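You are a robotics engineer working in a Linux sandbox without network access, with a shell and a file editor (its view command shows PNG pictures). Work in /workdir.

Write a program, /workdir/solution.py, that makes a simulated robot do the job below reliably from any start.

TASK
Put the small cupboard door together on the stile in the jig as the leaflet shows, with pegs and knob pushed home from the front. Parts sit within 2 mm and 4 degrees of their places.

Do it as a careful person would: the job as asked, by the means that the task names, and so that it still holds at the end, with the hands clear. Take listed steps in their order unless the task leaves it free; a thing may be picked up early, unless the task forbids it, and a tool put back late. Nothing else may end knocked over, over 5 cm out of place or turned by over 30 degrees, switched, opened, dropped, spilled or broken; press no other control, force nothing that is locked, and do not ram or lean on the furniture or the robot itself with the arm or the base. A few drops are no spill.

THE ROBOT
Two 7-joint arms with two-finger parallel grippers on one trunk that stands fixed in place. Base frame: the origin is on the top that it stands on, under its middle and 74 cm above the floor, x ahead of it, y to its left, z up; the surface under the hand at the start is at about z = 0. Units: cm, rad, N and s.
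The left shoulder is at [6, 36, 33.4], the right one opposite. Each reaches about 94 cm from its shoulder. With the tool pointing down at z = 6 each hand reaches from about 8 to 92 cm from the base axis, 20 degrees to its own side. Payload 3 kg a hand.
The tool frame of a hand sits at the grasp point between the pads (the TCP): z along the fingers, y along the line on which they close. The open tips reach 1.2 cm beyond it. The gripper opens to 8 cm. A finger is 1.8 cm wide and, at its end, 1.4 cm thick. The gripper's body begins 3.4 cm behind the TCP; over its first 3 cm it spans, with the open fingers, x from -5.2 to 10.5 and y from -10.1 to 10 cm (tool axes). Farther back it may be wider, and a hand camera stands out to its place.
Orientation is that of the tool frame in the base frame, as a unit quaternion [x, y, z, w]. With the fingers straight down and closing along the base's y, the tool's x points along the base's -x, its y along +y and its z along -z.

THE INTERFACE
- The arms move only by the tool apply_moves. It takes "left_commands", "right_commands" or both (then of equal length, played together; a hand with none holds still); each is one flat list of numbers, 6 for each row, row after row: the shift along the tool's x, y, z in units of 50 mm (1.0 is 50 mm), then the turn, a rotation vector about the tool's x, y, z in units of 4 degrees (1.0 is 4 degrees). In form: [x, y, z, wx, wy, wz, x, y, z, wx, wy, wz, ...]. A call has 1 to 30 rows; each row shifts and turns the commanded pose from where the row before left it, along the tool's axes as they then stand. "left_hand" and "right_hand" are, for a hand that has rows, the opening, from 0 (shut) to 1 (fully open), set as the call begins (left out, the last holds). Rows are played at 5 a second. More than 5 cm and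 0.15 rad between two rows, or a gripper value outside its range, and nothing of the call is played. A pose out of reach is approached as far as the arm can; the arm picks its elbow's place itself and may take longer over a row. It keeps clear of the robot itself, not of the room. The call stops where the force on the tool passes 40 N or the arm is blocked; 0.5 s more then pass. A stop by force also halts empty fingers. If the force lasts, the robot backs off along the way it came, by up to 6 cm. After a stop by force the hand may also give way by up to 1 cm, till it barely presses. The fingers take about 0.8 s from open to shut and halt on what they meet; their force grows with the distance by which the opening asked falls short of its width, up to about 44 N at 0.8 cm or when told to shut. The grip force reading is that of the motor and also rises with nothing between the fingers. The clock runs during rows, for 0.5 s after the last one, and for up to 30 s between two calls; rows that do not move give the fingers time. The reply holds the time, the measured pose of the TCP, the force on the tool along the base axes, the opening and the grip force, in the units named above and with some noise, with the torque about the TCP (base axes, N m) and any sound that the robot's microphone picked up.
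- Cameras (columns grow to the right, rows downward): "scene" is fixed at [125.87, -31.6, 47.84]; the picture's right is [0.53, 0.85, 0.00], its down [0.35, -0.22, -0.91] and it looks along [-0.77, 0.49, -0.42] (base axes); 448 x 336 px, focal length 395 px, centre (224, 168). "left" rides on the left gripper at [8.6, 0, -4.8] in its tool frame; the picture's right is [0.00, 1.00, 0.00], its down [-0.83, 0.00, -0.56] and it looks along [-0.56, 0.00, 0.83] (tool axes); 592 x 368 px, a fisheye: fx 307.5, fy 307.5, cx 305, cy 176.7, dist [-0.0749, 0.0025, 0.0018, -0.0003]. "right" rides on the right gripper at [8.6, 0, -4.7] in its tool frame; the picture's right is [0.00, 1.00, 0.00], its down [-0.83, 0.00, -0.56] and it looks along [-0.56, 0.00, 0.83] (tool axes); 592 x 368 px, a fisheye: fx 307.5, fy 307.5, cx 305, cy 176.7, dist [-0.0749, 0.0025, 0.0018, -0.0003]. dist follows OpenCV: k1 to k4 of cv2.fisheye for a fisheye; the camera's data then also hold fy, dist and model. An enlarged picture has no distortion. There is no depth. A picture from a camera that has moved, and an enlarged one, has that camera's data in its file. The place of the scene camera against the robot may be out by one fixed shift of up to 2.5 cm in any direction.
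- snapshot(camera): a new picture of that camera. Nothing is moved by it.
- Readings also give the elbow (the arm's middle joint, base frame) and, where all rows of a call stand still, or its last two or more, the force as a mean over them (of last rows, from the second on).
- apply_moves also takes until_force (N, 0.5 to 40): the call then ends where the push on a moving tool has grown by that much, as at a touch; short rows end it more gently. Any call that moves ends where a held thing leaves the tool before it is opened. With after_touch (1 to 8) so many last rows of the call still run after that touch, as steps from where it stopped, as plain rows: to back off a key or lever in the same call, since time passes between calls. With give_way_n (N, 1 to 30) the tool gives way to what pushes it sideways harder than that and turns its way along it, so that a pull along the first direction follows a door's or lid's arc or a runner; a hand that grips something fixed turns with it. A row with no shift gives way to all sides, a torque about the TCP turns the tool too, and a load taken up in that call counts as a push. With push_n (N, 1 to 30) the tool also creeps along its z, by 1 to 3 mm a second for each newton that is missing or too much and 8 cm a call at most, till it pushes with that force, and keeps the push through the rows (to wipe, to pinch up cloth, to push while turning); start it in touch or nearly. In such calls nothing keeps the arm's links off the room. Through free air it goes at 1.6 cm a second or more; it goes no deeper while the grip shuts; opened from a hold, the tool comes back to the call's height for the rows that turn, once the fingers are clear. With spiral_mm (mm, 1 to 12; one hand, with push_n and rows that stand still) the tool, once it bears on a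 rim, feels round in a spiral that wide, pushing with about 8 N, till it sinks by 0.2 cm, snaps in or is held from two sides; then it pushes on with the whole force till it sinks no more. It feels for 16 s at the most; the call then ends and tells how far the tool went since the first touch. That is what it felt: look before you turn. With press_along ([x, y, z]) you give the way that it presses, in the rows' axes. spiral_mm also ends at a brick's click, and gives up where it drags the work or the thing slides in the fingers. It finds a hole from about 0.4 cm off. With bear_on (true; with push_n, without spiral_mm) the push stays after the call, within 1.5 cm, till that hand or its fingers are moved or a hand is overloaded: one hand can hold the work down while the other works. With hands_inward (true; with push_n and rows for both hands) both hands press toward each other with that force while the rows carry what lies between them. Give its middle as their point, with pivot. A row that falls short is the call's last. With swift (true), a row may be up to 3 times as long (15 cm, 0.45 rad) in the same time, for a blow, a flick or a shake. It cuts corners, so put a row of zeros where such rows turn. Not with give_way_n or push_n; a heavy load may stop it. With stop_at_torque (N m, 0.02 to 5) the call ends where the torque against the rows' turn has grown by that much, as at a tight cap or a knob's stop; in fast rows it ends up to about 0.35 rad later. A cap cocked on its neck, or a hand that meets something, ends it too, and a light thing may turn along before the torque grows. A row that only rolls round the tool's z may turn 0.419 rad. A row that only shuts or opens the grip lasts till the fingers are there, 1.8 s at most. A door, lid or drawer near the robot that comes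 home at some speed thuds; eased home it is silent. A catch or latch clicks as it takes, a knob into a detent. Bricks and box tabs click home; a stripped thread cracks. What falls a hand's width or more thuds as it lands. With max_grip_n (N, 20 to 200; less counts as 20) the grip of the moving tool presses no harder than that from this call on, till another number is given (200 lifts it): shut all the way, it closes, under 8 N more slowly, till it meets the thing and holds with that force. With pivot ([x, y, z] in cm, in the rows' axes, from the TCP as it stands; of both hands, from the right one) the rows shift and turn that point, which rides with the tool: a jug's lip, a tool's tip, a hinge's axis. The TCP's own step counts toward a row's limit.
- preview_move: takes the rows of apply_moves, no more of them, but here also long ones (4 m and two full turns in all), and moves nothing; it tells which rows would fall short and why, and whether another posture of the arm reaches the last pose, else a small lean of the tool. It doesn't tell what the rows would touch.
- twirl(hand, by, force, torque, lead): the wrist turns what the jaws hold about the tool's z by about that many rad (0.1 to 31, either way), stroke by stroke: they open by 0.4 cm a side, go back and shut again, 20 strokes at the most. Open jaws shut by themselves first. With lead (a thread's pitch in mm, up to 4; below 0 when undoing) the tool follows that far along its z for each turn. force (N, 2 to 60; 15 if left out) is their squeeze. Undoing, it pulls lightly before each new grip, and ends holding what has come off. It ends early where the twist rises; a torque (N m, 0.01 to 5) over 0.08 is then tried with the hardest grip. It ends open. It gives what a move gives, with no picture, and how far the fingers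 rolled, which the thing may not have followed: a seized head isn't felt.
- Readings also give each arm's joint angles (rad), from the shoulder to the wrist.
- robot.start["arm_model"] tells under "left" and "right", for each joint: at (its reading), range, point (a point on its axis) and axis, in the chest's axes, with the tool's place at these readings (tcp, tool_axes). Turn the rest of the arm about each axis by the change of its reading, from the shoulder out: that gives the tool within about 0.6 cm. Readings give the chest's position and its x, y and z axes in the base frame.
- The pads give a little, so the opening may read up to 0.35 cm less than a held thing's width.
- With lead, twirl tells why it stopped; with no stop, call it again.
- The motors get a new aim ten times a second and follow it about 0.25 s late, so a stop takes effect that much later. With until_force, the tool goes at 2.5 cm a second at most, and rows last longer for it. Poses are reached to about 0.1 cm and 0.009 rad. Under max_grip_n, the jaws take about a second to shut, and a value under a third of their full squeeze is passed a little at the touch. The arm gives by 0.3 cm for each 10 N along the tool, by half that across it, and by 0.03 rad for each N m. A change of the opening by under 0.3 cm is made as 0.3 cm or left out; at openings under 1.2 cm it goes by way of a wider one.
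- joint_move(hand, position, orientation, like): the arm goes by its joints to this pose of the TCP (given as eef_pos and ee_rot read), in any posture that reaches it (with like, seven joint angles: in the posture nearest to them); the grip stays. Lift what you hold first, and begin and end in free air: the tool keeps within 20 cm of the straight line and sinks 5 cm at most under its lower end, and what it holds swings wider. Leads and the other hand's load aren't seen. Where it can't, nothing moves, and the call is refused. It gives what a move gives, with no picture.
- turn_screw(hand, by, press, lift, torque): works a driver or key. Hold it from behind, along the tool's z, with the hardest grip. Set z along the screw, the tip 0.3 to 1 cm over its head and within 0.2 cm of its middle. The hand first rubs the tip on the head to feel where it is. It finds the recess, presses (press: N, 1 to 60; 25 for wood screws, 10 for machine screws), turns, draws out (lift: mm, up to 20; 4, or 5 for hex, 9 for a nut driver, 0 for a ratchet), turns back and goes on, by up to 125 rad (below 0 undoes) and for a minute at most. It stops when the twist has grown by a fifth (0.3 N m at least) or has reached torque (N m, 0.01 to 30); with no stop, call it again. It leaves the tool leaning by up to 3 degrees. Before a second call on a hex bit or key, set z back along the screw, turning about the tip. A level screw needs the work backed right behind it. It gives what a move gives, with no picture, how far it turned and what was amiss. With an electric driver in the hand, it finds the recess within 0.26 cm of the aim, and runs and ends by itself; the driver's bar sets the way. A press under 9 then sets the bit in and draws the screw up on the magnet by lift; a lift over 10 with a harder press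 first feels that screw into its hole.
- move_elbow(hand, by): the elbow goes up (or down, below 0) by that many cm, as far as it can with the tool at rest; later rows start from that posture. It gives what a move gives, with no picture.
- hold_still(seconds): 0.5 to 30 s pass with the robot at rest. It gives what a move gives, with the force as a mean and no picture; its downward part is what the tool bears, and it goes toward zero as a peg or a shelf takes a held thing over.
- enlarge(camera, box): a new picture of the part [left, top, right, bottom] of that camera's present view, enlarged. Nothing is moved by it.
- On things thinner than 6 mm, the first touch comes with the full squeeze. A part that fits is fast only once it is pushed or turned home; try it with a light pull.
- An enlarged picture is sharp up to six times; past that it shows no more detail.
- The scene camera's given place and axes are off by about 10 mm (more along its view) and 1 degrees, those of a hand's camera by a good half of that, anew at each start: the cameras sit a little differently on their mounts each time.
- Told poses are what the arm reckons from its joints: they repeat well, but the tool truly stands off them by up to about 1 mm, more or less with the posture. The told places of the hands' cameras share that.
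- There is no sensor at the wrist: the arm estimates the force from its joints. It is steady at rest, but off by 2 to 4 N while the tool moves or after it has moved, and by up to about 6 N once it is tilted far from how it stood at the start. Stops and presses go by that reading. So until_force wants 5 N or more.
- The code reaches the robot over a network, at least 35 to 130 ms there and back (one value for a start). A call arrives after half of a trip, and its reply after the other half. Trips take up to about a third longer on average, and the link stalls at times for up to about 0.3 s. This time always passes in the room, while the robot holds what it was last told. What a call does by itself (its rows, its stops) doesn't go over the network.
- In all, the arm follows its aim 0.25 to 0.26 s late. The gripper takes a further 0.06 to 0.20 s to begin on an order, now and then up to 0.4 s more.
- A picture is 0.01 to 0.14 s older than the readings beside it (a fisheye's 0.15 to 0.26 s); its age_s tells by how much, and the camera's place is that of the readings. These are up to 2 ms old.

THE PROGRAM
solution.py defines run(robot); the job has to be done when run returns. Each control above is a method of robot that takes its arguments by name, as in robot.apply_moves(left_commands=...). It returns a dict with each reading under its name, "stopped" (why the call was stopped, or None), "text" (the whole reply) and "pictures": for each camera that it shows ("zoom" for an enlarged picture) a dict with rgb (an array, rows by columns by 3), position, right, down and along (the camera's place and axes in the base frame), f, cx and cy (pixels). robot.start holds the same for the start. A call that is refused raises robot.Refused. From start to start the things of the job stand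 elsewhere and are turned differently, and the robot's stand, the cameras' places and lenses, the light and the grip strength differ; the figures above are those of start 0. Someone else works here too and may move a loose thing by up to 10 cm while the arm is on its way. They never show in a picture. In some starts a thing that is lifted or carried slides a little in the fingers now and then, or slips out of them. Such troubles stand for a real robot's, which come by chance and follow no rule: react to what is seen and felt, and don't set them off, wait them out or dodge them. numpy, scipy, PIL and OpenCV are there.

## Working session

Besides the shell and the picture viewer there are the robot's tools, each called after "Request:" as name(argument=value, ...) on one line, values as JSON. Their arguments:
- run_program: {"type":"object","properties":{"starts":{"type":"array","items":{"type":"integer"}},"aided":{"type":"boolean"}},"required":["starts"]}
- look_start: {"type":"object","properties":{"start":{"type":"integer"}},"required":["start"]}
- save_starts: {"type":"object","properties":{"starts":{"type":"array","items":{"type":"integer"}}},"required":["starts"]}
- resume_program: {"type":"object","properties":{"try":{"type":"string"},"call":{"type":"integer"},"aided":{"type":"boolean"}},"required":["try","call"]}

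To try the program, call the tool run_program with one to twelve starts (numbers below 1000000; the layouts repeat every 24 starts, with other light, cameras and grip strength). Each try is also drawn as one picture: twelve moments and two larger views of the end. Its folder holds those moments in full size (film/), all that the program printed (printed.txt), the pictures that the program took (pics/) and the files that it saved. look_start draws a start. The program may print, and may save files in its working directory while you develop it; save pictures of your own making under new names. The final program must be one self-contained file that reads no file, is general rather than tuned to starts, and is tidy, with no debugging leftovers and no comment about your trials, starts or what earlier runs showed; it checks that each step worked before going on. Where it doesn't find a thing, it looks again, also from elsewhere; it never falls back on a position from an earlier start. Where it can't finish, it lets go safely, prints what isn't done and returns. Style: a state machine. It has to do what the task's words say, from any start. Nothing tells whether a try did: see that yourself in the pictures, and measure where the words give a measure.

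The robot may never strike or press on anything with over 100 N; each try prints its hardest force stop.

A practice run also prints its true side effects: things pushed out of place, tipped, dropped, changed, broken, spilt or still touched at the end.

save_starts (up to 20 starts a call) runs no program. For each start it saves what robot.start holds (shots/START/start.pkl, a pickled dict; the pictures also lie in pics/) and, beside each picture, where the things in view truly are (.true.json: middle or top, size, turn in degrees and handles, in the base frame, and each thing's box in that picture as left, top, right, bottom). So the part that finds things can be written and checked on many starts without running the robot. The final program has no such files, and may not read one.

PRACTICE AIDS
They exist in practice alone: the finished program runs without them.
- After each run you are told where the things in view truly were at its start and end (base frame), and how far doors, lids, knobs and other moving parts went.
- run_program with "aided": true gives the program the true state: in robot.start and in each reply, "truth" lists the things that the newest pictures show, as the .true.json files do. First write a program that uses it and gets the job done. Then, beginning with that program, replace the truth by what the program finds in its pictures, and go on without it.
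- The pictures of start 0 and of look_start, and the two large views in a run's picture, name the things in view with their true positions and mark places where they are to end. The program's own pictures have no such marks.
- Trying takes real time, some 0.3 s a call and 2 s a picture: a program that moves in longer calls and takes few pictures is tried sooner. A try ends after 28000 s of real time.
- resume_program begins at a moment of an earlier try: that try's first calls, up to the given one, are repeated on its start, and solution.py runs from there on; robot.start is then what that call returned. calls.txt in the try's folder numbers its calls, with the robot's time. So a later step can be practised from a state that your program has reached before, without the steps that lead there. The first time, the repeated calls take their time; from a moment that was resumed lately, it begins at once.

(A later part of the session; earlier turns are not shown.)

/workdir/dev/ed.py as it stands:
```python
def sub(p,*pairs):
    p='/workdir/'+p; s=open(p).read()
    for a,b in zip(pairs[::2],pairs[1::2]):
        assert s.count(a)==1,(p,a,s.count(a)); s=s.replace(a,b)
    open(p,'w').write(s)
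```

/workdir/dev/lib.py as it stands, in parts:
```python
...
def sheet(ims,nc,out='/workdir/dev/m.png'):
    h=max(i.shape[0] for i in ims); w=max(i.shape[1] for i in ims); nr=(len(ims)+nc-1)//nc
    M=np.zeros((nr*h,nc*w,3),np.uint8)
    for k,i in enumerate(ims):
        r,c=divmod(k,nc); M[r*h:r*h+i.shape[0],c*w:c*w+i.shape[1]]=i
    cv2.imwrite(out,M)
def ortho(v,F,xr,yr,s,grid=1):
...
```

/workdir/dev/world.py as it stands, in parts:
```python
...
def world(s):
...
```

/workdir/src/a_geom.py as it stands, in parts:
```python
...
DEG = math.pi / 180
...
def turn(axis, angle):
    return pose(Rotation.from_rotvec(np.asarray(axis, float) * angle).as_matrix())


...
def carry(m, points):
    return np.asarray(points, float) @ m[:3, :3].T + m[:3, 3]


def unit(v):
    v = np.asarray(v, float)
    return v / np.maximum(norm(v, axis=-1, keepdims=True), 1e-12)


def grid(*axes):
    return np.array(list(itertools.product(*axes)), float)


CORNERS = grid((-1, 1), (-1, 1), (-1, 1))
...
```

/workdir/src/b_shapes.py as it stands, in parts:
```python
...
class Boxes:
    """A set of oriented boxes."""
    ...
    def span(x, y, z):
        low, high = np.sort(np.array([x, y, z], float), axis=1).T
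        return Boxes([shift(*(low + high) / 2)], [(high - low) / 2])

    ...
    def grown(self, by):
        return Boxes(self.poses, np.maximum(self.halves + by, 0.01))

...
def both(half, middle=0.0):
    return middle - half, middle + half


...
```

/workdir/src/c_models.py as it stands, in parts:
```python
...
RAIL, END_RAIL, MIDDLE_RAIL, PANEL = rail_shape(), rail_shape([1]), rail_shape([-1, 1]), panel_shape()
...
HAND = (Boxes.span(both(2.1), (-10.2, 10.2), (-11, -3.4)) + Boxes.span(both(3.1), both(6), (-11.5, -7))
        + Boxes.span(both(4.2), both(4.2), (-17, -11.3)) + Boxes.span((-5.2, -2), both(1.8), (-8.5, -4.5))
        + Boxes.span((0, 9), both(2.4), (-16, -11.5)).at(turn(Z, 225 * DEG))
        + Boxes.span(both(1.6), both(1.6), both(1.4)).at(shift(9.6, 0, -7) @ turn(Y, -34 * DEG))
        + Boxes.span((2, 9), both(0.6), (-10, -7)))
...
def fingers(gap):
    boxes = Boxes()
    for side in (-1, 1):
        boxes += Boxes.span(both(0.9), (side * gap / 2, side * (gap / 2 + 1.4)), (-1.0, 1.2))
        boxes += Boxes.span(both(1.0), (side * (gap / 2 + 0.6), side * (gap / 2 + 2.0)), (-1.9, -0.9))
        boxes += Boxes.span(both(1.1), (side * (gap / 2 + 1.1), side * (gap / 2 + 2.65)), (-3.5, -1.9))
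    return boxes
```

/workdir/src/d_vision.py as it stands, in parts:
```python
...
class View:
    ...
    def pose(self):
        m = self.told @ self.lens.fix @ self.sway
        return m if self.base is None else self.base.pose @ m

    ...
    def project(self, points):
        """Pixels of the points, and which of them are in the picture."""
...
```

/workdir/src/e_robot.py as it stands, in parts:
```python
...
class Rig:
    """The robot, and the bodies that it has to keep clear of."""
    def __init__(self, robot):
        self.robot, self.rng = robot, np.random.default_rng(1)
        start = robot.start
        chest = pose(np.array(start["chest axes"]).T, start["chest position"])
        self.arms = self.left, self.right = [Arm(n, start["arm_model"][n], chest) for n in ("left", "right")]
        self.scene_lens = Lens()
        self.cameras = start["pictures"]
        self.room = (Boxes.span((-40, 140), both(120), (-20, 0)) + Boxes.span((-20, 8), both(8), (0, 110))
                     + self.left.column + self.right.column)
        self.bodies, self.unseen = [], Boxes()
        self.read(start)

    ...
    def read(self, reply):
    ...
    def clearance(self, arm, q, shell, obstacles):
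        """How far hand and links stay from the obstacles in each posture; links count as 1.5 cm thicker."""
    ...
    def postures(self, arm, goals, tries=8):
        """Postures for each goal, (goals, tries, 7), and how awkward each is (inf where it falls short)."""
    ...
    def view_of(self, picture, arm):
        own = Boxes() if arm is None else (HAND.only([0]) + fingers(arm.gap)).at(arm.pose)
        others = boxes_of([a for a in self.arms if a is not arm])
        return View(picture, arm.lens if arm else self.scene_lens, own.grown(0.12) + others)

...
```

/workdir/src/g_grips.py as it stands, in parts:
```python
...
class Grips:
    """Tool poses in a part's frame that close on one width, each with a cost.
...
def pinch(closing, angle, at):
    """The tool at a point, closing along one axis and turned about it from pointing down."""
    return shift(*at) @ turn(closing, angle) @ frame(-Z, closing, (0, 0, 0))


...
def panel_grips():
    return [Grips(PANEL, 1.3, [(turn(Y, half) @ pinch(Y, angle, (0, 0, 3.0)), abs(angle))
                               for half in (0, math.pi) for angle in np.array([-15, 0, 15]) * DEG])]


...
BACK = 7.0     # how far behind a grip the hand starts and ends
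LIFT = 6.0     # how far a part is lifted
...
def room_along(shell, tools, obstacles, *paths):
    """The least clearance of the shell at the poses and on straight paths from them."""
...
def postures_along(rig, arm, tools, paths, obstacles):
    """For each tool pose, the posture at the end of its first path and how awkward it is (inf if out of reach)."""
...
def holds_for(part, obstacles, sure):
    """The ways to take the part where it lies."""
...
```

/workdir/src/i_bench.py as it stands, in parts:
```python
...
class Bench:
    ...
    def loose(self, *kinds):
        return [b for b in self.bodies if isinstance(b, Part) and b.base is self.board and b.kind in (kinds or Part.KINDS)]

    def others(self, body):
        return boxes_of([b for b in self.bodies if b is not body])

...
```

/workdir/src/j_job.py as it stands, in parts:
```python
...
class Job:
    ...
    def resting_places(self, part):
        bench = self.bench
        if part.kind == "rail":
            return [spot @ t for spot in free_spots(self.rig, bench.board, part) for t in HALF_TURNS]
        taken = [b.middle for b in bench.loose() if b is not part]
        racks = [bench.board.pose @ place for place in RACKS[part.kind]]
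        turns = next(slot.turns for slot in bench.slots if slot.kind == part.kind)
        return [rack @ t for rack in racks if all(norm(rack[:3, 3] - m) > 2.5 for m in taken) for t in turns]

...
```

```bash
cd /workdir; cat dev/world.py dev/t21.py dev/t22.py dev/rec.py dev/lib.py dev/ed.py; ls runs
```

```text
exec(open('/workdir/dev/lib.py').read())
def true_rail(t):
    c=t['centre']; h=t['foot_top_z'][1]-t['foot_top_z'][0]; R=turn(Z,t['yaw']*DEG)
    if t['tilt']==0: return shift(*c)@R
    if abs(h-2)<.3: return shift(*c)@R@turn(X,90*DEG)
    if abs(h-3.2)<.3: return shift(*c)@R@turn(Y,90*DEG)
def world(s):
    st=pickle.load(open(f'/workdir/shots/{s}/start.pkl','rb'))
    class R: start=st; Refused=KeyError
    job=Job(R); b=job.bench; B=b.home=b.board.pose=true_board(s); T=true_things(s)
    lf=[t for t in T if 'leaflet' in t['name']]
    L=shift(*lf[0]['centre'][:2],0)@turn(Z,lf[0]['yaw']*DEG)@shift(0,-9.65,0) if lf else B@shift(0,23,0)
    for d in SURVEYS:
        if not lf and int(d.split('start')[1])%24==s and glob.glob(d+'/found.pkl'): L=pickle.load(open(d+'/found.pkl','rb'))[0]
    b.leaflet.pose=L; b.bodies.append(b.leaflet); b.lost=[]
    for t in T:
        if 'rail' in t['name']:
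            m=true_rail(t)
            if m is None: m=[x for x in pickle.load(open('/workdir/runs/009_start17/found.pkl','rb'))[1:] if norm(x[:3,3]-t['centre'])<1][0]
            r=Part('rail',inv(B)@m,b.board); r.shape=MIDDLE_RAIL if 'middle' in t['name'] else END_RAIL; b.bodies.append(r)
    for arm in job.rig.arms:
        q,c=job.rig.reachable(arm,frame(-Z,Y,arm.chain.points[0]*[1,1.35,0]+[33,0,46]),job.rig.shell(arm),job.rig.room,.5,24); arm.q=q[0]; arm.pose=arm.chain.forward(q)[0]
    return job
import sys; A=sys.argv[1:]
exec(open('/workdir/dev/world.py').read())
def log(*a): pass
for s in map(int,A):
    job=world(s); b=job.bench; out=[]; t=time.process_time()
    for n in range(20):
        try: st=job.choose()
        except Trouble as e: out.append('!!'+str(e)); break
        if st is State.CHECK: break
        p=job.plan; part=job.part
        if st is State.SLIDE: out.append(f'slide{p.cost:.0f}'); part.pose=p.target
        elif job.slot is None: out.append(f'lay{"" if p.hold.sure else "?"}{p.cost:.0f}'); part.pose=p.target
        else:
            out.append(f'{job.slot.name[:3]}{p.arm.name[0].upper()}{p.cost:.0f}'); job.slot.part=part; job.slot.done=True; part.base=b.hinge; part.place=job.slot.nearest(inv(b.hinge.pose)@p.target)
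    print(s,' '.join(out),round(time.process_time()-t),flush=True)
import sys; A=sys.argv[1:]
exec(open('/workdir/dev/world.py').read())
for s in map(int,A):
    job=world(s); b=job.bench; rig=job.rig
    for slot,r in zip(b.slots,b.loose('rail')): slot.part=r; slot.done=True; r.base=b.hinge; r.place=slot.place
    P=b.loose('panel'); sl=b.slots[3]; sl.part=P[0]; P[0].base=b.hinge; P[0].place=sl.place
    part=P[1]; slot=b.slots[4]; obs=rig.room+b.others(part); H=holds_for(part,obs,True); print(s,part.middle,len(H))
    T=np.array([h.tool for h in H]); picks=part.pose@T; places=slot.pose@T
    print('room',room_along(HAND.grown(0.25)+fingers(2.2),places,obs,-BACK*places[:,:3,2],15*Z))
    for arm in rig.arms:
        print(arm.name,'pick',postures_along(rig,arm,picks,[-BACK*picks[:,:3,2],LIFT*Z],obs)[1],'place',postures_along(rig,arm,places,[15.4*Z,-BACK*places[:,:3,2]],obs)[1])
        q,c=rig.postures(arm,picks,12); print('  free',c.min(1), [round(float(rig.clearance(arm,q[k,c[k].argmin()],Boxes(),obs)[0]),1) for k in range(len(q))])


import pickle, time as _time, os
np.set_printoptions(precision=3, suppress=True, linewidth=200)
_R=[None]; _LOG=open('log.txt','w'); _K=[0]
def log(*a):
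    a=[' '.join(f'{getattr(k,"kind",k)[:5]}:{v[0]:.2f}/{v[1]}' for k,v in x.items()) if isinstance(x,dict) else ' '.join(map(str,x)) if isinstance(x,list) else x for x in a]
    print(f'[{_R[0].n} t{_R[0].time:.0f}]' if _R[0] else '',*a,file=_LOG,flush=True)
def _draw(v,bodies):
    im=v.rgb[...,::-1].copy(); scr=boxes_of(bodies)
    for k,b in enumerate(bodies):
        pts,n=v.outline(b,scr,500)
        if len(pts):
            for p in v.project(carry(b.pose,pts))[0]: im[int(p[1]+.5),int(p[0]+.5)]=[(0,255,0),(0,0,255),(255,0,255),(0,255,255)][k%4]
    return im
def keep(views,bodies,tag):
    os.makedirs('k',exist_ok=True); _K[0]+=1; n=_R[0].n if _R[0] else _K[0]
    ims=[_draw(v,bodies) for v in views]; h=max(i.shape[0] for i in ims)
    cv2.imwrite(f'k/{n:04d}_{tag}.jpg',np.hstack([np.pad(i,((0,h-i.shape[0]),(0,0),(0,0))) for i in ims]),[1,92])
    pickle.dump(([(v.rgb,v.pose,v.f,v.centre) for v in views],[(b.kind,b.pose) for b in bodies]),open(f'k/{n:04d}_{tag}.pkl','wb'))
def _pack(r):
    r=dict(r); r['pictures']={c:{**p,'rgb':cv2.imencode('.png',p['rgb'])[1].tobytes()} for c,p in r.get('pictures',{}).items()}
    return r
class Rec:
    def __init__(s,robot):
        s.r=robot; s.start=robot.start; s.Refused=robot.Refused; s.f=open('rec.pkl','wb'); pickle.dump(('start',{},_pack(robot.start)),s.f); s.n=0; s.truth=robot.start.get('truth'); s.time=0; _R[0]=s
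    def __getattr__(s,name):
        def call(**kw):
            s.n+=1
            try: r=getattr(s.r,name)(**kw)
            except s.Refused as e:
                log('   [refused]',name,e); pickle.dump((name,kw,str(e)),s.f); s.f.flush(); raise
            pickle.dump((name,kw,_pack(r)),s.f); s.f.flush()
            s.time=r.get('time',s.time)
            if r.get('truth'): s.truth=r['truth']
            if r['stopped'] and 'as was asked' not in r['stopped']: log(f'   [{name} stopped]',r['stopped'][:85])
            for k in r:
                if 'sound' in k or 'hear' in k or 'microphone' in k: log('   [sound]',k,r[k])
            return r
        return call
def _named():
    G=globals(); N={k:v for k,v in G.items() if not k.startswith('_') and isinstance(v,(type,list,Shape))}
    for k,(sh,g) in Part.KINDS.items(): N['grips '+k]=g
    return N
def checkpoint(job):
    ids={id(v):k for k,v in _named().items()}; ids[id(job.rig.robot)]='robot'; ids[id(job.bench.views)]='views'
    class P(pickle.Pickler):
        def persistent_id(s,o): return ids.get(id(o))
    os.makedirs('ck',exist_ok=True); P(open(f'ck/{_R[0].n:04d}.pkl','wb')).dump((_R[0].n,job))
def restored(robot,path='/workdir/dev/resume.pkl'):
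    N={**_named(),'robot':robot,'views':[]}
    class U(pickle.Unpickler):
        def persistent_load(s,k): return N[k]
    n,job=U(open(path,'rb')).load()
    if _R[0]: _R[0].n=n
    job.rig.read(robot.start); return job
_run=run
def run(robot):
    t=_time.time()
    try: _run(Rec(robot))
    except Trouble as e: log('TROUBLE',e); print('TROUBLE',e)
    finally: print('real',round(_time.time()-t),'cpu',round(_time.process_time()))
import pickle,glob,time,sys
exec(''.join(open(f).read() for f in sorted(glob.glob('/workdir/src/*.py'))))
def log(*a): print(*a)
def keep(*a): pass
np.set_printoptions(precision=3,suppress=True,linewidth=150)
def draw(v,bodies,sc=1,extra=()):
    im=cv2.resize(v.rgb[...,::-1].copy(),None,fx=sc,fy=sc,interpolation=cv2.INTER_CUBIC if sc>=1 else cv2.INTER_AREA)
    scr=boxes_of(list(bodies)+list(extra))
    for k,b in enumerate(bodies):
        pts,n=v.outline(b,scr,900)
        if len(pts):
            px,_=v.project(carry(b.pose,pts))
            for p in (px+0.5)*sc: cv2.circle(im,(int(p[0]),int(p[1])),0,[(0,255,0),(0,0,255),(255,0,255),(0,255,255)][k%4],-1)
    return im
def sheet(ims,nc,out='/workdir/dev/m.png'):
    h=max(i.shape[0] for i in ims); w=max(i.shape[1] for i in ims); nr=(len(ims)+nc-1)//nc
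    M=np.zeros((nr*h,nc*w,3),np.uint8)
    for k,i in enumerate(ims):
        r,c=divmod(k,nc); M[r*h:r*h+i.shape[0],c*w:c*w+i.shape[1]]=i
    cv2.imwrite(out,M)
def ortho(v,F,xr,yr,s,grid=1):
    A,Bq=np.meshgrid(np.arange(xr[0],xr[1],1/s)+.5/s,np.arange(yr[0],yr[1],1/s)+.5/s)
    px,ok=v.project(carry(F,np.dstack([A,Bq,0*A])))
    im=cv2.remap(v.rgb[...,::-1].copy(),px.astype('f4'),None,cv2.INTER_CUBIC)
    for g in np.arange(math.ceil(xr[0]/grid)*grid,xr[1],grid):
        x=int((g-xr[0])*s); im[::4,x]=(0,255,0); cv2.putText(im,f'{g:g}',(x,12),0,.4,(0,0,255),1)
    for g in np.arange(math.ceil(yr[0]/grid)*grid,yr[1],grid):
        y=int((g-yr[0])*s); im[y,::4]=(0,255,0); cv2.putText(im,f'{g:g}',(0,y),0,.4,(0,0,255),1)
    return im
def unpack(r):
    if isinstance(r,str): return r
    r['pictures']={c:{**p,'rgb':cv2.imdecode(np.frombuffer(p['rgb'],np.uint8),1)} for c,p in r['pictures'].items()}; return r
def records(d):
    f=open(d+'/rec.pkl','rb')
    while True:
        try: n,kw,r=pickle.load(f)
        except EOFError: return
        yield n,kw,unpack(r)
class End(BaseException): pass
class Replay:
    class Refused(Exception): pass
    def __init__(s,d,upto=10**9):
        s.it=records(d); s.start=next(s.it)[2]; s.n=0; s.upto=upto; s.truth=s.start.get('truth'); s.time=0
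    def __getattr__(s,name):
        def call(**kw):
            s.n+=1
            try: n,k,r=next(s.it)
            except StopIteration: raise End('end')
            if n!=name or s.n>s.upto: raise End(f'call {s.n}: recorded {n}, asked {name}')
            if isinstance(r,str): raise s.Refused(r)
            s.time=r.get('time',s.time)
            if r.get('truth'): s.truth=r['truth']
            return r
        return call
def true_things(start):
    import json
    T={}
    for c in ['scene','right','left']:
        for t in json.load(open(f'/workdir/shots/{start%24}/pics/000_{c}.true.json'))['things']: T[t['name'],tuple(t['centre'])]=t
    return list(T.values())
def true_board(start):
    b=[t for t in true_things(start) if t['name']=='door board'][0]; return shift(*b['centre'][:2],0)@turn(Z,135*DEG)
def load_views(d):
    it=records(d); st=next(it)[2]
    class R: start=st
    rig=Rig(R); arms={"left": rig.left, "right": rig.right, "scene": None}
    v0=[rig.view_of(p, arms[n]) for n,p in st['pictures'].items()]; vs=[]; truth={}
    for n,kw,r in it:
        if isinstance(r,str): continue
        rig.read(r)
        for t in r.get('truth') or []: truth[t['name'],tuple(t['centre'])]=t
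        if n=='enlarge': vs.append(rig.view_of(r['pictures']['zoom'],arms[kw['camera']])); vs[-1].cam=kw['camera']
    return rig,v0,vs,list(truth.values())
def calibrated(d):
    s=int(d.split('start')[1]); rig,v0,vs,truth=load_views(d)
    B,sc=find_board(v0,rig.rng); B,sc=find_board(vs,rig.rng,B)
    board=Body('board',BOARD,B); hinge=Body('hinge',HINGE_STILE,HINGE_AT,board)
    stile=Body('stile',KNOB_STILE,shift(0,-11,3)@turn(X,math.pi),board)
    panels=[Body('panel',PANEL,shift(x,y,6.45),board) for x,y in PANEL_RACKS]
    L=[rig.left.lens,rig.right.lens,rig.scene_lens]
    sl={board:[3,3,.05,.001,.001,.1],hinge:None,stile:None,panels[0]:None,panels[1]:None}
    fit(vs,sl,rough=(3,2,1.2,.7),reach=(.5,.3,.2,.1),lenses=L,count=200)
    return rig,vs,list(sl),true_things(s)
def cached(d):
    s=int(d.split('start')[1]); rig,v0,vs,truth=load_views(d); B,L=pickle.load(open('/workdir/dev/cache.pkl','rb'))[d]
    rig.left.lens.fix,rig.right.lens.fix,rig.scene_lens.fix=L
    board=Body('board',BOARD,B); hinge=Body('hinge',HINGE_STILE,HINGE_AT,board)
    stile=Body('stile',KNOB_STILE,shift(0,-11,3)@turn(X,math.pi),board)
    panels=[Body('panel',PANEL,shift(x,y,6.45),board) for x,y in PANEL_RACKS]
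    pins=[Body('peg',PEG,shift(x,y,CRADLE_TOP),board) for x,y in PEG_CRADLES]+[Body('knob',KNOB,shift(*KNOB_CRADLE,CRADLE_TOP),board)]
    return rig,vs,[board,hinge,stile]+panels+pins,true_things(s)
SURVEYS=sorted(glob.glob('/workdir/runs/009*')+glob.glob('/workdir/runs/010*'))
def load_ck(path):
    G=globals(); N={k:v for k,v in G.items() if not k.startswith('_') and isinstance(v,(type,list,Shape))}
    for k,(sh,g) in Part.KINDS.items(): N['grips '+k]=g
    N.update(robot=None,views=[])
    class U(pickle.Unpickler):
        def persistent_load(s,k): return N[k]
    return U(open(path,'rb')).load()[1]
def sub(p,*pairs):
    p='/workdir/'+p; s=open(p).read()
    for a,b in zip(pairs[::2],pairs[1::2]):
        assert s.count(a)==1,(p,a,s.count(a)); s=s.replace(a,b)
    open(p,'w').write(s)
002_start1
004_start2
005_start2
006_start26
007_start2
008_start2
009_start0
009_start17
010_start27
010_start28
010_start29
010_start30
010_start31
010_start35
010_start36
010_start37
010_start40
010_start42
010_start44
010_start45
011_start11
012_start19
012_start23
013_start19
013_start23
014_start19
014_start23
015_start19
015_start23
016_start19
016_start23
017_start19
017_start23
```

```bash
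cd /workdir; export OMP_NUM_THREADS=1; python3 dev/t22.py 12 23 19
```

```text
12 [21.191 16.946  6.45 ] 5
room [-0.252 -0.973  0.45   0.45  -0.973]
left pick [inf inf inf inf inf] place [0.229 0.113 0.319 0.137 1.275]
  free [  inf   inf 3.768   inf 3.47 ] [-4.8, 3.8, 4.2, 4.4, -0.9]
right pick [inf inf inf inf inf] place [0.206 0.224 0.183 0.329 0.196]
  free [0.119 0.173 0.017 0.772 0.107] [-1.8, -1.5, -4.3, -11.3, -5.9]
23 [21.191 16.946  6.45 ] 5
room [-0.252 -0.973  0.45   0.45  -0.973]
left pick [inf inf inf inf inf] place [0.229 0.113 0.318 0.137 1.274]
  free [  inf   inf 3.77    inf 3.471] [-4.8, 3.8, 4.2, 4.4, -0.8]
right pick [inf inf inf inf inf] place [0.206 0.224 0.183 0.329 0.196]
  free [0.118 0.174 0.017 0.77  0.107] [-1.8, -1.5, -4.3, -11.3, -5.9]
19 [21.191  9.946  6.45 ] 6
room [-0.252 -0.973  0.45   0.45  -0.973  0.53 ]
left pick [1.339 1.287   inf   inf   inf   inf] place [0.288 0.174 0.266 0.136 0.651 0.525]
  free [1.132 1.147   inf 3.927 2.387 2.501] [5.0, 5.0, -4.0, 1.6, 4.5, -4.6]
right pick [inf inf inf inf inf inf] place [0.226 0.219 0.177 0.228 0.208 1.683]
  free [0.161 0.141 0.006 0.984 0.125 1.482] [-1.5, -1.5, -4.4, -11.4, -5.8, -12.6]
```

View /workdir/start0/pics/000_scene.png

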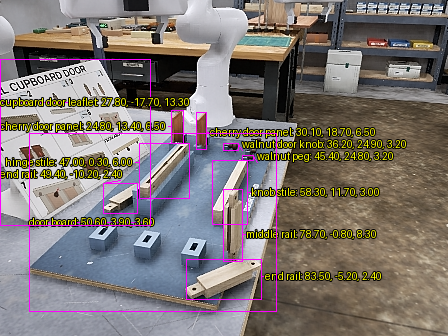

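```bash
cd /workdir; export OMP_NUM_THREADS=1; python3 - <<'E'
exec(open('dev/ed.py').read())
sub('src/g_grips.py','''    return [Grips(PANEL, 1.3, [(turn(Y, half) @ pinch(Y, angle, (0, 0, 3.0)), abs(angle))
                               for half in (0, math.pi) for angle in np.array([-15, 0, 15]) * DEG])]''',
'''    return [Grips(PANEL, 1.3, [(turn(Y, half) @ pinch(Y, angle, (x, 0, 3.0)), abs(angle) + 0.4 * abs(x))
                               for half, x, angle in grid((0, math.pi), (-1.3, 0, 1.3), np.arange(-40, 41, 10) * DEG)])]''')
E
(python3 dev/t21.py 0 1 2 3 4 5 6 7 8 9 10 11 > dev/o1.txt &  python3 dev/t21.py 12 13 14 15 16 17 18 19 20 21 22 23 > dev/o2.txt; wait); cat dev/o1.txt dev/o2.txt
```

```text
0 lay?6 lay1 midL1 endR3 endR2 panR1 panR1 knoL0 pegL1 pegL1 pegL1 pegL1 knoL1 52
1 midL2 endL4 endR3 panR1 panL2 knoL0 pegL1 pegL1 pegL1 pegL1 knoR1 23
2 midL6 endL3 endL2 panR1 panR1 knoL0 pegL1 pegL1 pegL1 pegL1 knoL1 19
3 slide0 lay1 midR1 endL4 endL3 panR1 lay2 lay2 panR2 knoL0 pegL1 pegL1 pegL1 pegL1 knoL1 48
4 lay2 slide0 midR3 endL2 endL4 panR1 panR1 knoL0 pegL1 pegL1 pegL1 pegL1 knoL1 46
5 lay?5 midL2 endR3 endR2 panR1 panL3 knoL0 pegL1 pegL1 pegL1 pegL1 knoR1 32
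6 lay?4 midR2 endR2 endL4 panR1 panR2 knoL0 pegL1 pegL1 pegL1 pegL1 knoL1 34
7 slide-0 midR3 endR1 endL4 panR1 panL2 knoL0 pegL1 pegL1 pegL1 pegL1 knoR1 36
8 slide1 midR2 endR4 endR3 panL2 lay1 lay1 lay1 lay1 lay1 lay1 !!no hand can get at the panel 25
9 lay?4 midR3 endR3 endR4 panR1 panL3 knoL0 pegL1 pegL1 pegL1 pegL1 knoR1 36
10 midR3 endR2 endR5 panR1 panL2 knoL0 pegL1 pegL1 pegL1 pegL1 knoR1 24
11 slide1 midL1 endL3 endL3 panR1 panR1 knoL0 pegL1 pegL1 pegL1 pegL1 knoL1 29
12 midL2 endL2 endL4 panR1 lay2 lay2 panR2 knoL0 pegL1 pegL1 pegL1 pegL1 knoL1 24
13 midL3 endL1 endL3 panR1 lay2 lay2 lay2 lay2 lay2 lay2 !!no hand can get at the panel 25
14 midL3 slide2 endR3 endR2 panR1 lay2 lay2 lay2 lay2 lay2 lay2 !!no hand can get at the panel 34
15 slide1 midL4 endL3 endL3 panR1 lay2 panR2 knoL0 pegL1 pegL1 pegL1 pegL1 knoL1 37
16 midR1 endL4 endL3 panR1 lay2 lay2 panR2 knoL0 pegL1 pegL1 pegL1 pegL1 knoL1 24
17 lay?4 slide1 midR3 endR2 endR3 panR1 panL2 knoL0 pegL1 pegL1 pegL1 pegL1 knoR1 46
18 midR3 endL4 endL3 panR1 panR1 knoR0 pegL1 pegL1 pegL1 pegL1 knoL1 20
19 midR3 endL4 endR2 panR1 panL3 knoL0 pegL1 pegL1 pegL1 pegL1 knoR1 19
20 slide1 slide1 midL3 endL4 endL2 panR1 panR1 knoL0 pegL1 pegL1 pegL1 pegL1 knoL1 43
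21 slide-2 lay1 midR1 endR1 endL4 panR1 lay2 lay2 lay2 lay2 panR3 knoL0 pegL1 pegL1 pegL1 pegL1 knoL1 63
22 slide0 midL3 endR2 endR3 panR1 panL2 knoL0 pegL1 pegL1 pegL1 pegL1 knoR1 35
23 midR2 endL3 endL3 panR1 lay2 lay2 lay2 lay2 panR3 knoL0 pegL1 pegL1 pegL1 pegL1 knoL1 22
```

```bash
cd /workdir; export OMP_NUM_THREADS=1; cat > dev/t22.py <<'E'
import sys; A=sys.argv[1:]
exec(open('/workdir/dev/world.py').read())
for s in map(int,A):
    job=world(s); b=job.bench; rig=job.rig
    for slot,r in zip(b.slots,b.loose('rail')): slot.part=r; slot.done=True; r.base=b.hinge; r.place=slot.place
    P=b.loose('panel'); sl=b.slots[3]; sl.part=P[0]; P[0].base=b.hinge; P[0].place=sl.place
    part=P[1]; slot=b.slots[4]; obs=rig.room+b.others(part); H=holds_for(part,obs,True); print(s,part.middle,len(H))
    T=np.array([h.tool for h in H]); picks=part.pose@T; places=slot.pose@T
    room=room_along(HAND.grown(0.25)+fingers(2.2),places,obs,-BACK*places[:,:3,2],15*Z)
    R={}
    for arm in rig.arms:
        q,c=rig.postures(arm,picks,12)
        R[arm.name]=np.c_[postures_along(rig,arm,picks,[-BACK*picks[:,:3,2],LIFT*Z],obs)[1],postures_along(rig,arm,places,[15.4*Z,-BACK*places[:,:3,2]],obs)[1],c.min(1),[float(rig.clearance(arm,q[k,c[k].argmin()],Boxes(),obs)[0]) for k in range(len(q))]]
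    for k in range(len(H)): print(T[k,0,3].round(1),T[k,:3,2].round(2),T[k,0,0].round(1),round(room[k],1),R['left'][k].round(1),R['right'][k].round(1))
E
python3 dev/t22.py 13; python3 - <<'E'
import pickle
st=pickle.load(open('/workdir/shots/13/start.pkl','rb')); print(st['arm_model']['left'])
E
```

```text
13 [21.191 16.946  6.45 ] 22
-1.3 [ 0.5   0.   -0.87] -0.9 -2.1 [1.1 0.3 1.  2.9] [0.5 0.3 0.3 0.6]
-1.3 [ 0.5   0.   -0.87] 0.9 -1.9 [1.1 0.2 1.  2.9] [0.4 0.3 0.3 0.1]
-1.3 [ 0.34  0.   -0.94] -0.9 -1.2 [ inf  0.3  inf -6.8] [ inf  0.3  0.2 -0.6]
-1.3 [ 0.34  0.   -0.94] 0.9 -1.1 [ inf  0.2  2.8 -2.5] [ inf  0.3  0.2 -0.1]
-1.3 [ 0.17  0.   -0.98] -1.0 -0.4 [ inf  0.3  inf -4.8] [ inf  0.2  0.1 -2.2]
-1.3 [ 0.17  0.   -0.98] 1.0 -0.4 [inf 0.1 inf 3.3] [ inf  0.2  0.2 -3.1]
-1.3 [ 0.  0. -1.] -1.0 0.4 [ inf  0.3  inf -2.1] [ inf  0.2  0.  -3.5]
-1.3 [ 0.  0. -1.] 1.0 0.4 [inf 0.1 inf 4. ] [ inf  0.3  0.8 -9.3]
-1.3 [-0.17  0.   -0.98] -1.0 -0.6 [inf 0.7 3.9 0.3] [ inf  0.2  0.1 -4.3]
0.0 [ 0.34  0.   -0.94] -0.9 -1.2 [ inf  0.3  inf -5.7] [ inf  0.3  0.2 -1.2]
0.0 [ 0.34  0.   -0.94] 0.9 -1.4 [inf 0.2 inf 5. ] [ inf  0.3  0.2 -0.8]
0.0 [ 0.17  0.   -0.98] -1.0 0.7 [ inf  0.2  inf -4.7] [ inf  0.2  0.1 -3. ]
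0.0 [ 0.17  0.   -0.98] 1.0 -0.5 [ inf  0.2  inf -0. ] [ inf  0.3  0.3 -3.8]
0.0 [ 0.  0. -1.] -1.0 0.5 [inf 0.3 3.8 4.2] [ inf  0.2  0.  -4.3]
0.0 [ 0.  0. -1.] 1.0 0.5 [inf 0.1 inf 4.4] [  inf   0.3   0.8 -11.2]
0.0 [-0.17  0.   -0.98] -1.0 -0.5 [inf 0.8 inf 0.2] [ inf  0.2  0.1 -5.2]
1.3 [ 0.34  0.   -0.94] -0.9 -1.2 [ inf  0.2  inf -4.9] [ inf  0.3  0.2 -1.5]
1.3 [ 0.34  0.   -0.94] 0.9 -1.7 [inf 0.2 inf 4.2] [ inf  0.3  0.2 -1.5]
1.3 [ 0.17  0.   -0.98] -1.0 0.7 [ inf  0.3  inf -4.5] [ inf  0.2  0.1 -3.6]
1.3 [ 0.17  0.   -0.98] 1.0 -0.6 [ inf  0.1  inf -1.7] [ inf  0.3  0.3 -5.8]
1.3 [ 0.  0. -1.] -1.0 0.4 [inf 0.4 3.7 5. ] [ inf  0.2  0.  -4.9]
1.3 [-0.17  0.   -0.98] -1.0 -0.4 [ inf  1.   3.3 -0.2] [ inf  0.2  0.1 -5.9]
{'at': [-0.2817, -0.61628, 0.00768, 2.55586, 0.00489, 1.20288, -0.27629], 'range': [[-2.86234, 2.86234], [-1.72788, 1.72788], [-2.86234, 2.86234], [0.10472, 3.03687], [-2.86234, 2.86234], [-0.57596, 3.12414], [-3.64774, 2.07694]], 'point': [[6.0, 36.0, 0.0], [6.0, 36.0, 0.0], [-11.54, 30.92, 25.79], [-5.06, 32.73, 30.56], [32.26, 43.31, 24.41], [32.26, 43.31, 24.41], [40.72, 45.71, 13.7]], 'axis': [[0.0, 0.0, -1.0], [-0.278, 0.9606, 0.0], [0.5552, 0.1607, -0.816], [-0.2719, 0.9623, 0.0045], [-0.8971, -0.2552, 0.3606], [-0.2737, 0.9618, -0.0001], [0.0008, 0.0004, 1.0]], 'slides': [False, False, False, False, False, False, False], 'tcp': [40.71, 45.71, 3.7], 'tool_axes': [[-1.0, -0.0008, 0.0008], [-0.0009, 1.0, -0.0004], [-0.0008, -0.0004, -1.0]]}
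```

```bash
cd /workdir; export OMP_NUM_THREADS=1; cat > dev/t23.py <<'E'
exec(open('/workdir/dev/lib.py').read())
ims=[]
for s in (0,5,13,19):
    st=pickle.load(open(f'/workdir/shots/{s}/start.pkl','rb'))
    class R: start=st
    rig=Rig(R); v=rig.view_of(st['pictures']['scene'],None)
    im=cv2.resize(v.rgb[...,::-1].copy(),None,fx=2,fy=2,interpolation=cv2.INTER_CUBIC)
    for m,h in list(zip(rig.room.poses,rig.room.halves))[1:]:
        P=v.project(carry(m,CORNERS*h))[0]*2
        for i in range(8):
            for j in range(i):
                if np.abs(CORNERS[i]-CORNERS[j]).sum()==2: cv2.line(im,tuple(P[i].astype(int)),tuple(P[j].astype(int)),(0,255,0),1)
    ims.append(im[:420])
sheet(ims,2)
E
python3 dev/t23.py
```

```text
(no output)
```

View /workdir/dev/m.png

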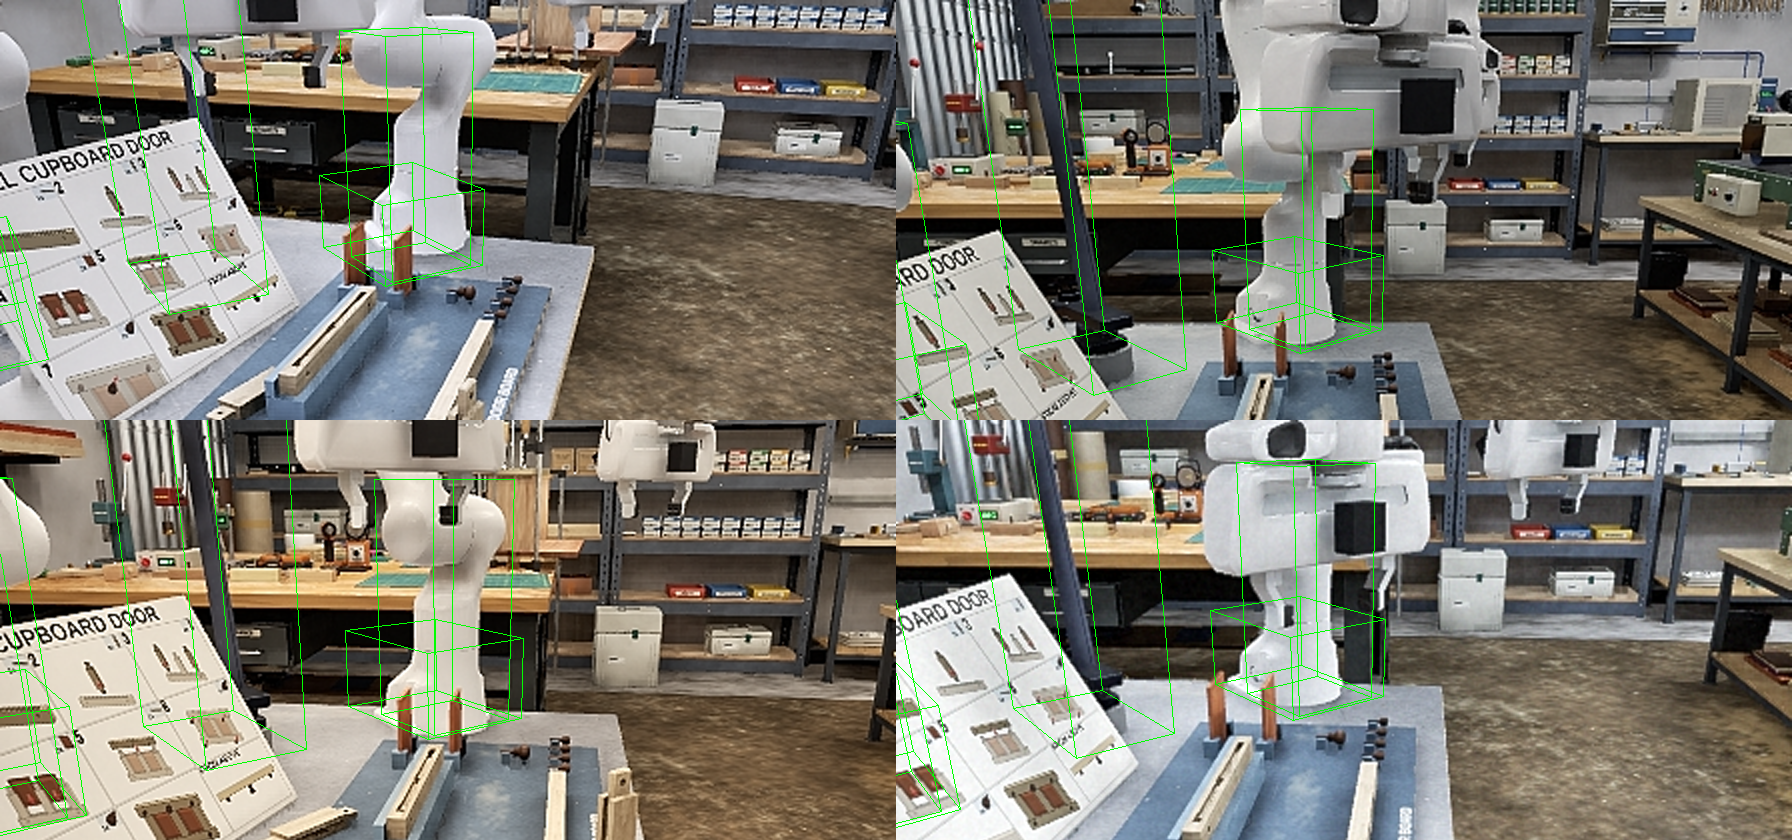

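```bash
cd /workdir; export OMP_NUM_THREADS=1; cat > dev/t23.py <<'E'
exec(open('/workdir/dev/lib.py').read())
ims=[]
for s in range(24):
    st=pickle.load(open(f'/workdir/shots/{s}/start.pkl','rb'))
    class R: start=st
    rig=Rig(R); v=rig.view_of(st['pictures']['scene'],None)
    w=unit(v.eye*[1,1,0]); F=pose(np.column_stack([np.cross(Z,w),-Z,np.cross(np.cross(Z,w),-Z)]))
    im=ortho(v,F,(-16,16),(-50,5),7,grid=8); cv2.putText(im,f'{s} {math.degrees(math.atan2(w[1],w[0])):.0f}',(60,40),0,.6,(0,255,255),2); ims.append(im)
sheet(ims,8)
E
python3 dev/t23.py
```

```text
(no output)
```

View /workdir/dev/m.png

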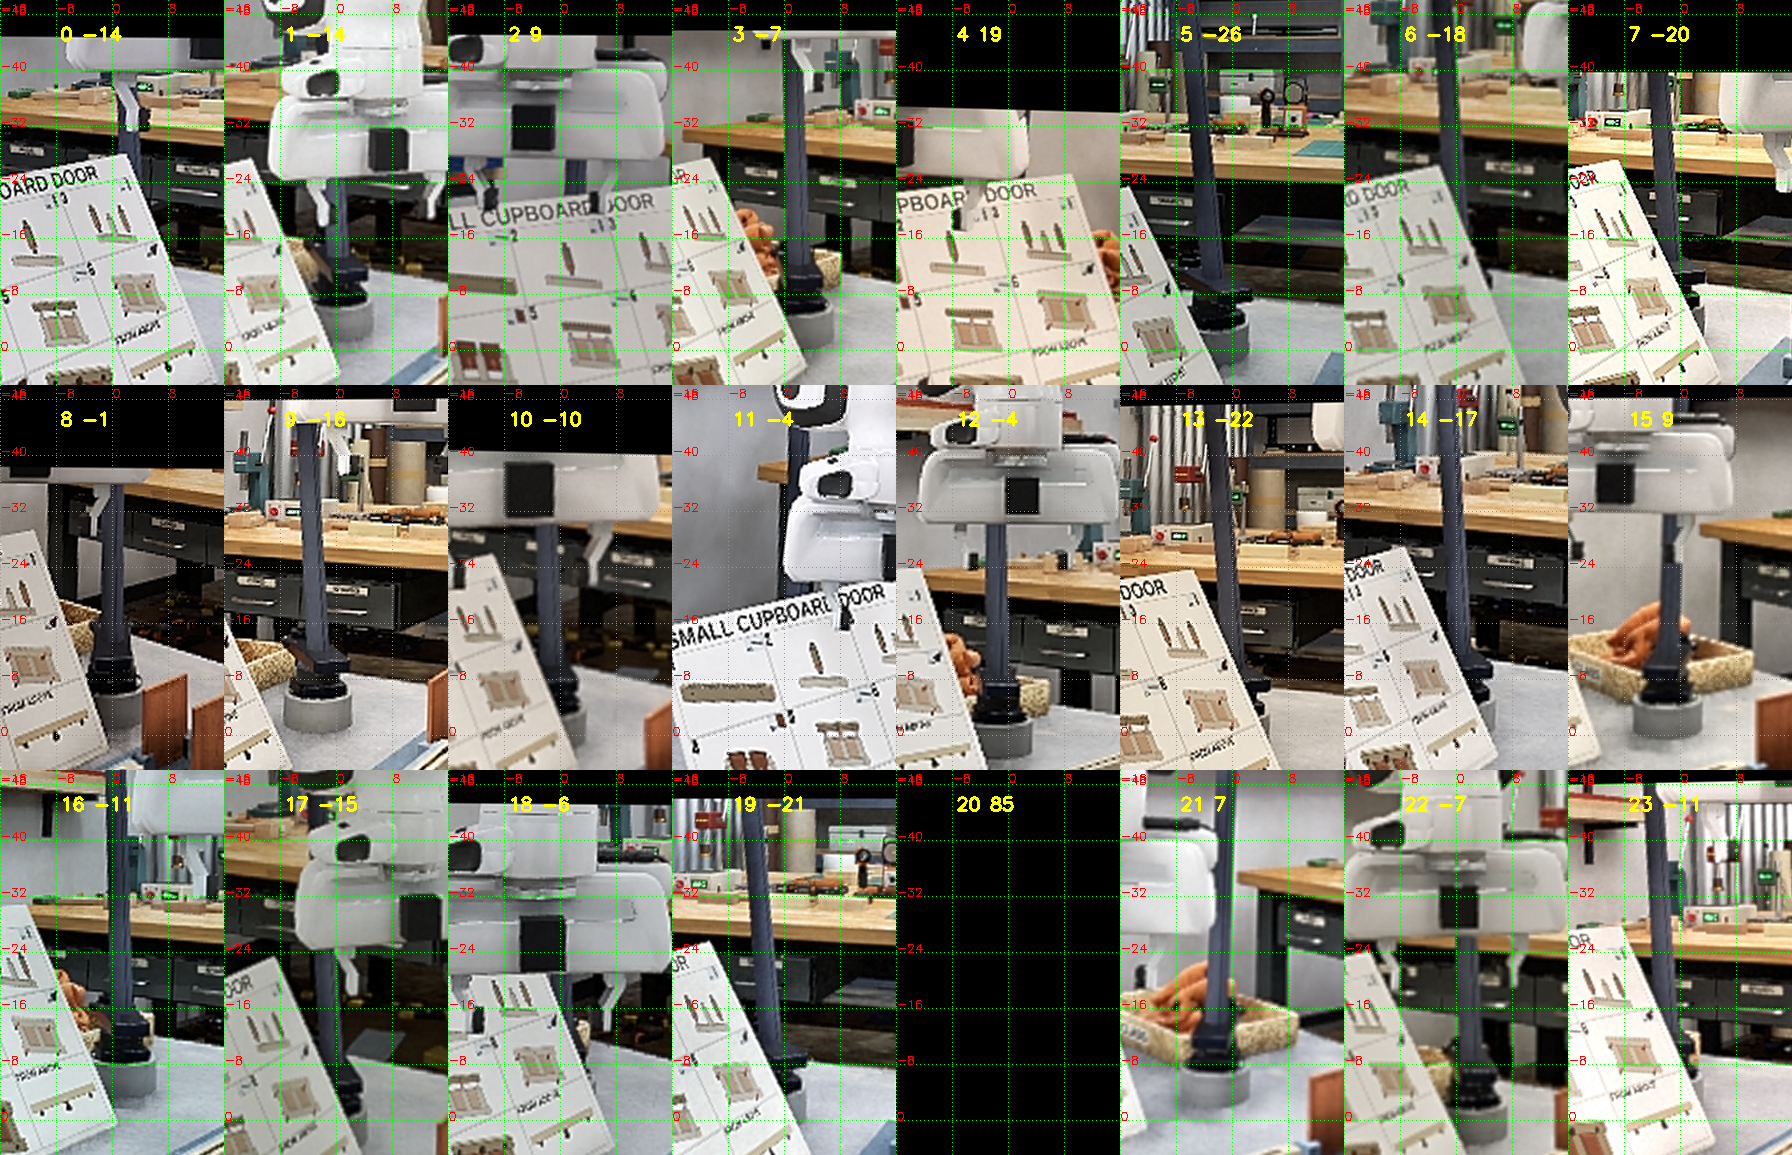

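```bash
cd /workdir; export OMP_NUM_THREADS=1; python3 - <<'E'
exec(open('dev/ed.py').read())
sub('src/g_grips.py','''    return [Grips(PANEL, 1.3, [(turn(Y, half) @ pinch(Y, angle, (x, 0, 3.0)), abs(angle) + 0.4 * abs(x))
                               for half, x, angle in grid((0, math.pi), (-1.3, 0, 1.3), np.arange(-40, 41, 10) * DEG)])]''',
'''    return [Grips(PANEL, 1.3, [(turn(Y, half) @ pinch(Y, angle, (x, 0, z)), abs(angle) + 0.4 * abs(x) + z - 3)
                               for half, x, z, angle in grid((0, math.pi), (-1, 0, 1), (3, 3.6), np.arange(-30, 31, 10) * DEG)])]''')
sub('src/e_robot.py','''Boxes.span((-20, 8), both(8), (0, 110))
                     + self.left.column''','''Boxes.span((-20, 3), both(3), (0, 110))
                     + Boxes.span((-40, 6), both(26), (0, 15)) + self.left.column''')
sub('src/j_job.py','''        taken = [b.middle for b in bench.loose() if b is not part]''','''        taken = [b.middle for b in bench.loose() if b is not part or part.kind != "stile"]''')
E
(python3 dev/t21.py 8 13 14 23 16 > dev/o1.txt &  python3 dev/t21.py 12 15 19 21 > dev/o2.txt; wait); cat dev/o1.txt dev/o2.txt
```

```text
8 slide1 midR2 endR3 endR4 panR0 panL2 knoL0 pegL1 pegL1 pegL1 pegL2 knoR1 26
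13 midL3 endL1 endL3 panR0 panR0 knoL0 pegL1 pegL1 pegL1 pegL1 knoL1 24
14 midL3 slide2 endR3 endR2 panR0 panR0 knoL0 pegL1 pegL1 pegL1 pegL1 knoL1 32
23 midR2 endL3 endL3 panR0 panR0 knoL0 pegL1 pegL1 pegL1 pegL1 knoL1 18
16 midR1 endL4 endL3 panR0 panR0 knoL0 pegL1 pegL1 pegL1 pegL1 knoL1 21
12 midL2 endL2 endL4 panR0 panR0 knoL0 pegL1 pegL1 pegL1 pegL1 knoL1 25
15 slide1 midL4 endL3 endL3 panR0 panR0 knoL0 pegL1 pegL1 pegL1 pegL1 knoL1 36
19 midR3 endL4 endR2 panR0 panR0 knoL0 pegL1 pegL1 pegL1 pegL1 knoR1 19
21 slide-2 lay1 midR1 endR1 endL4 panR0 panR0 knoL0 pegL1 pegL1 pegL1 pegL1 knoL1 60
```

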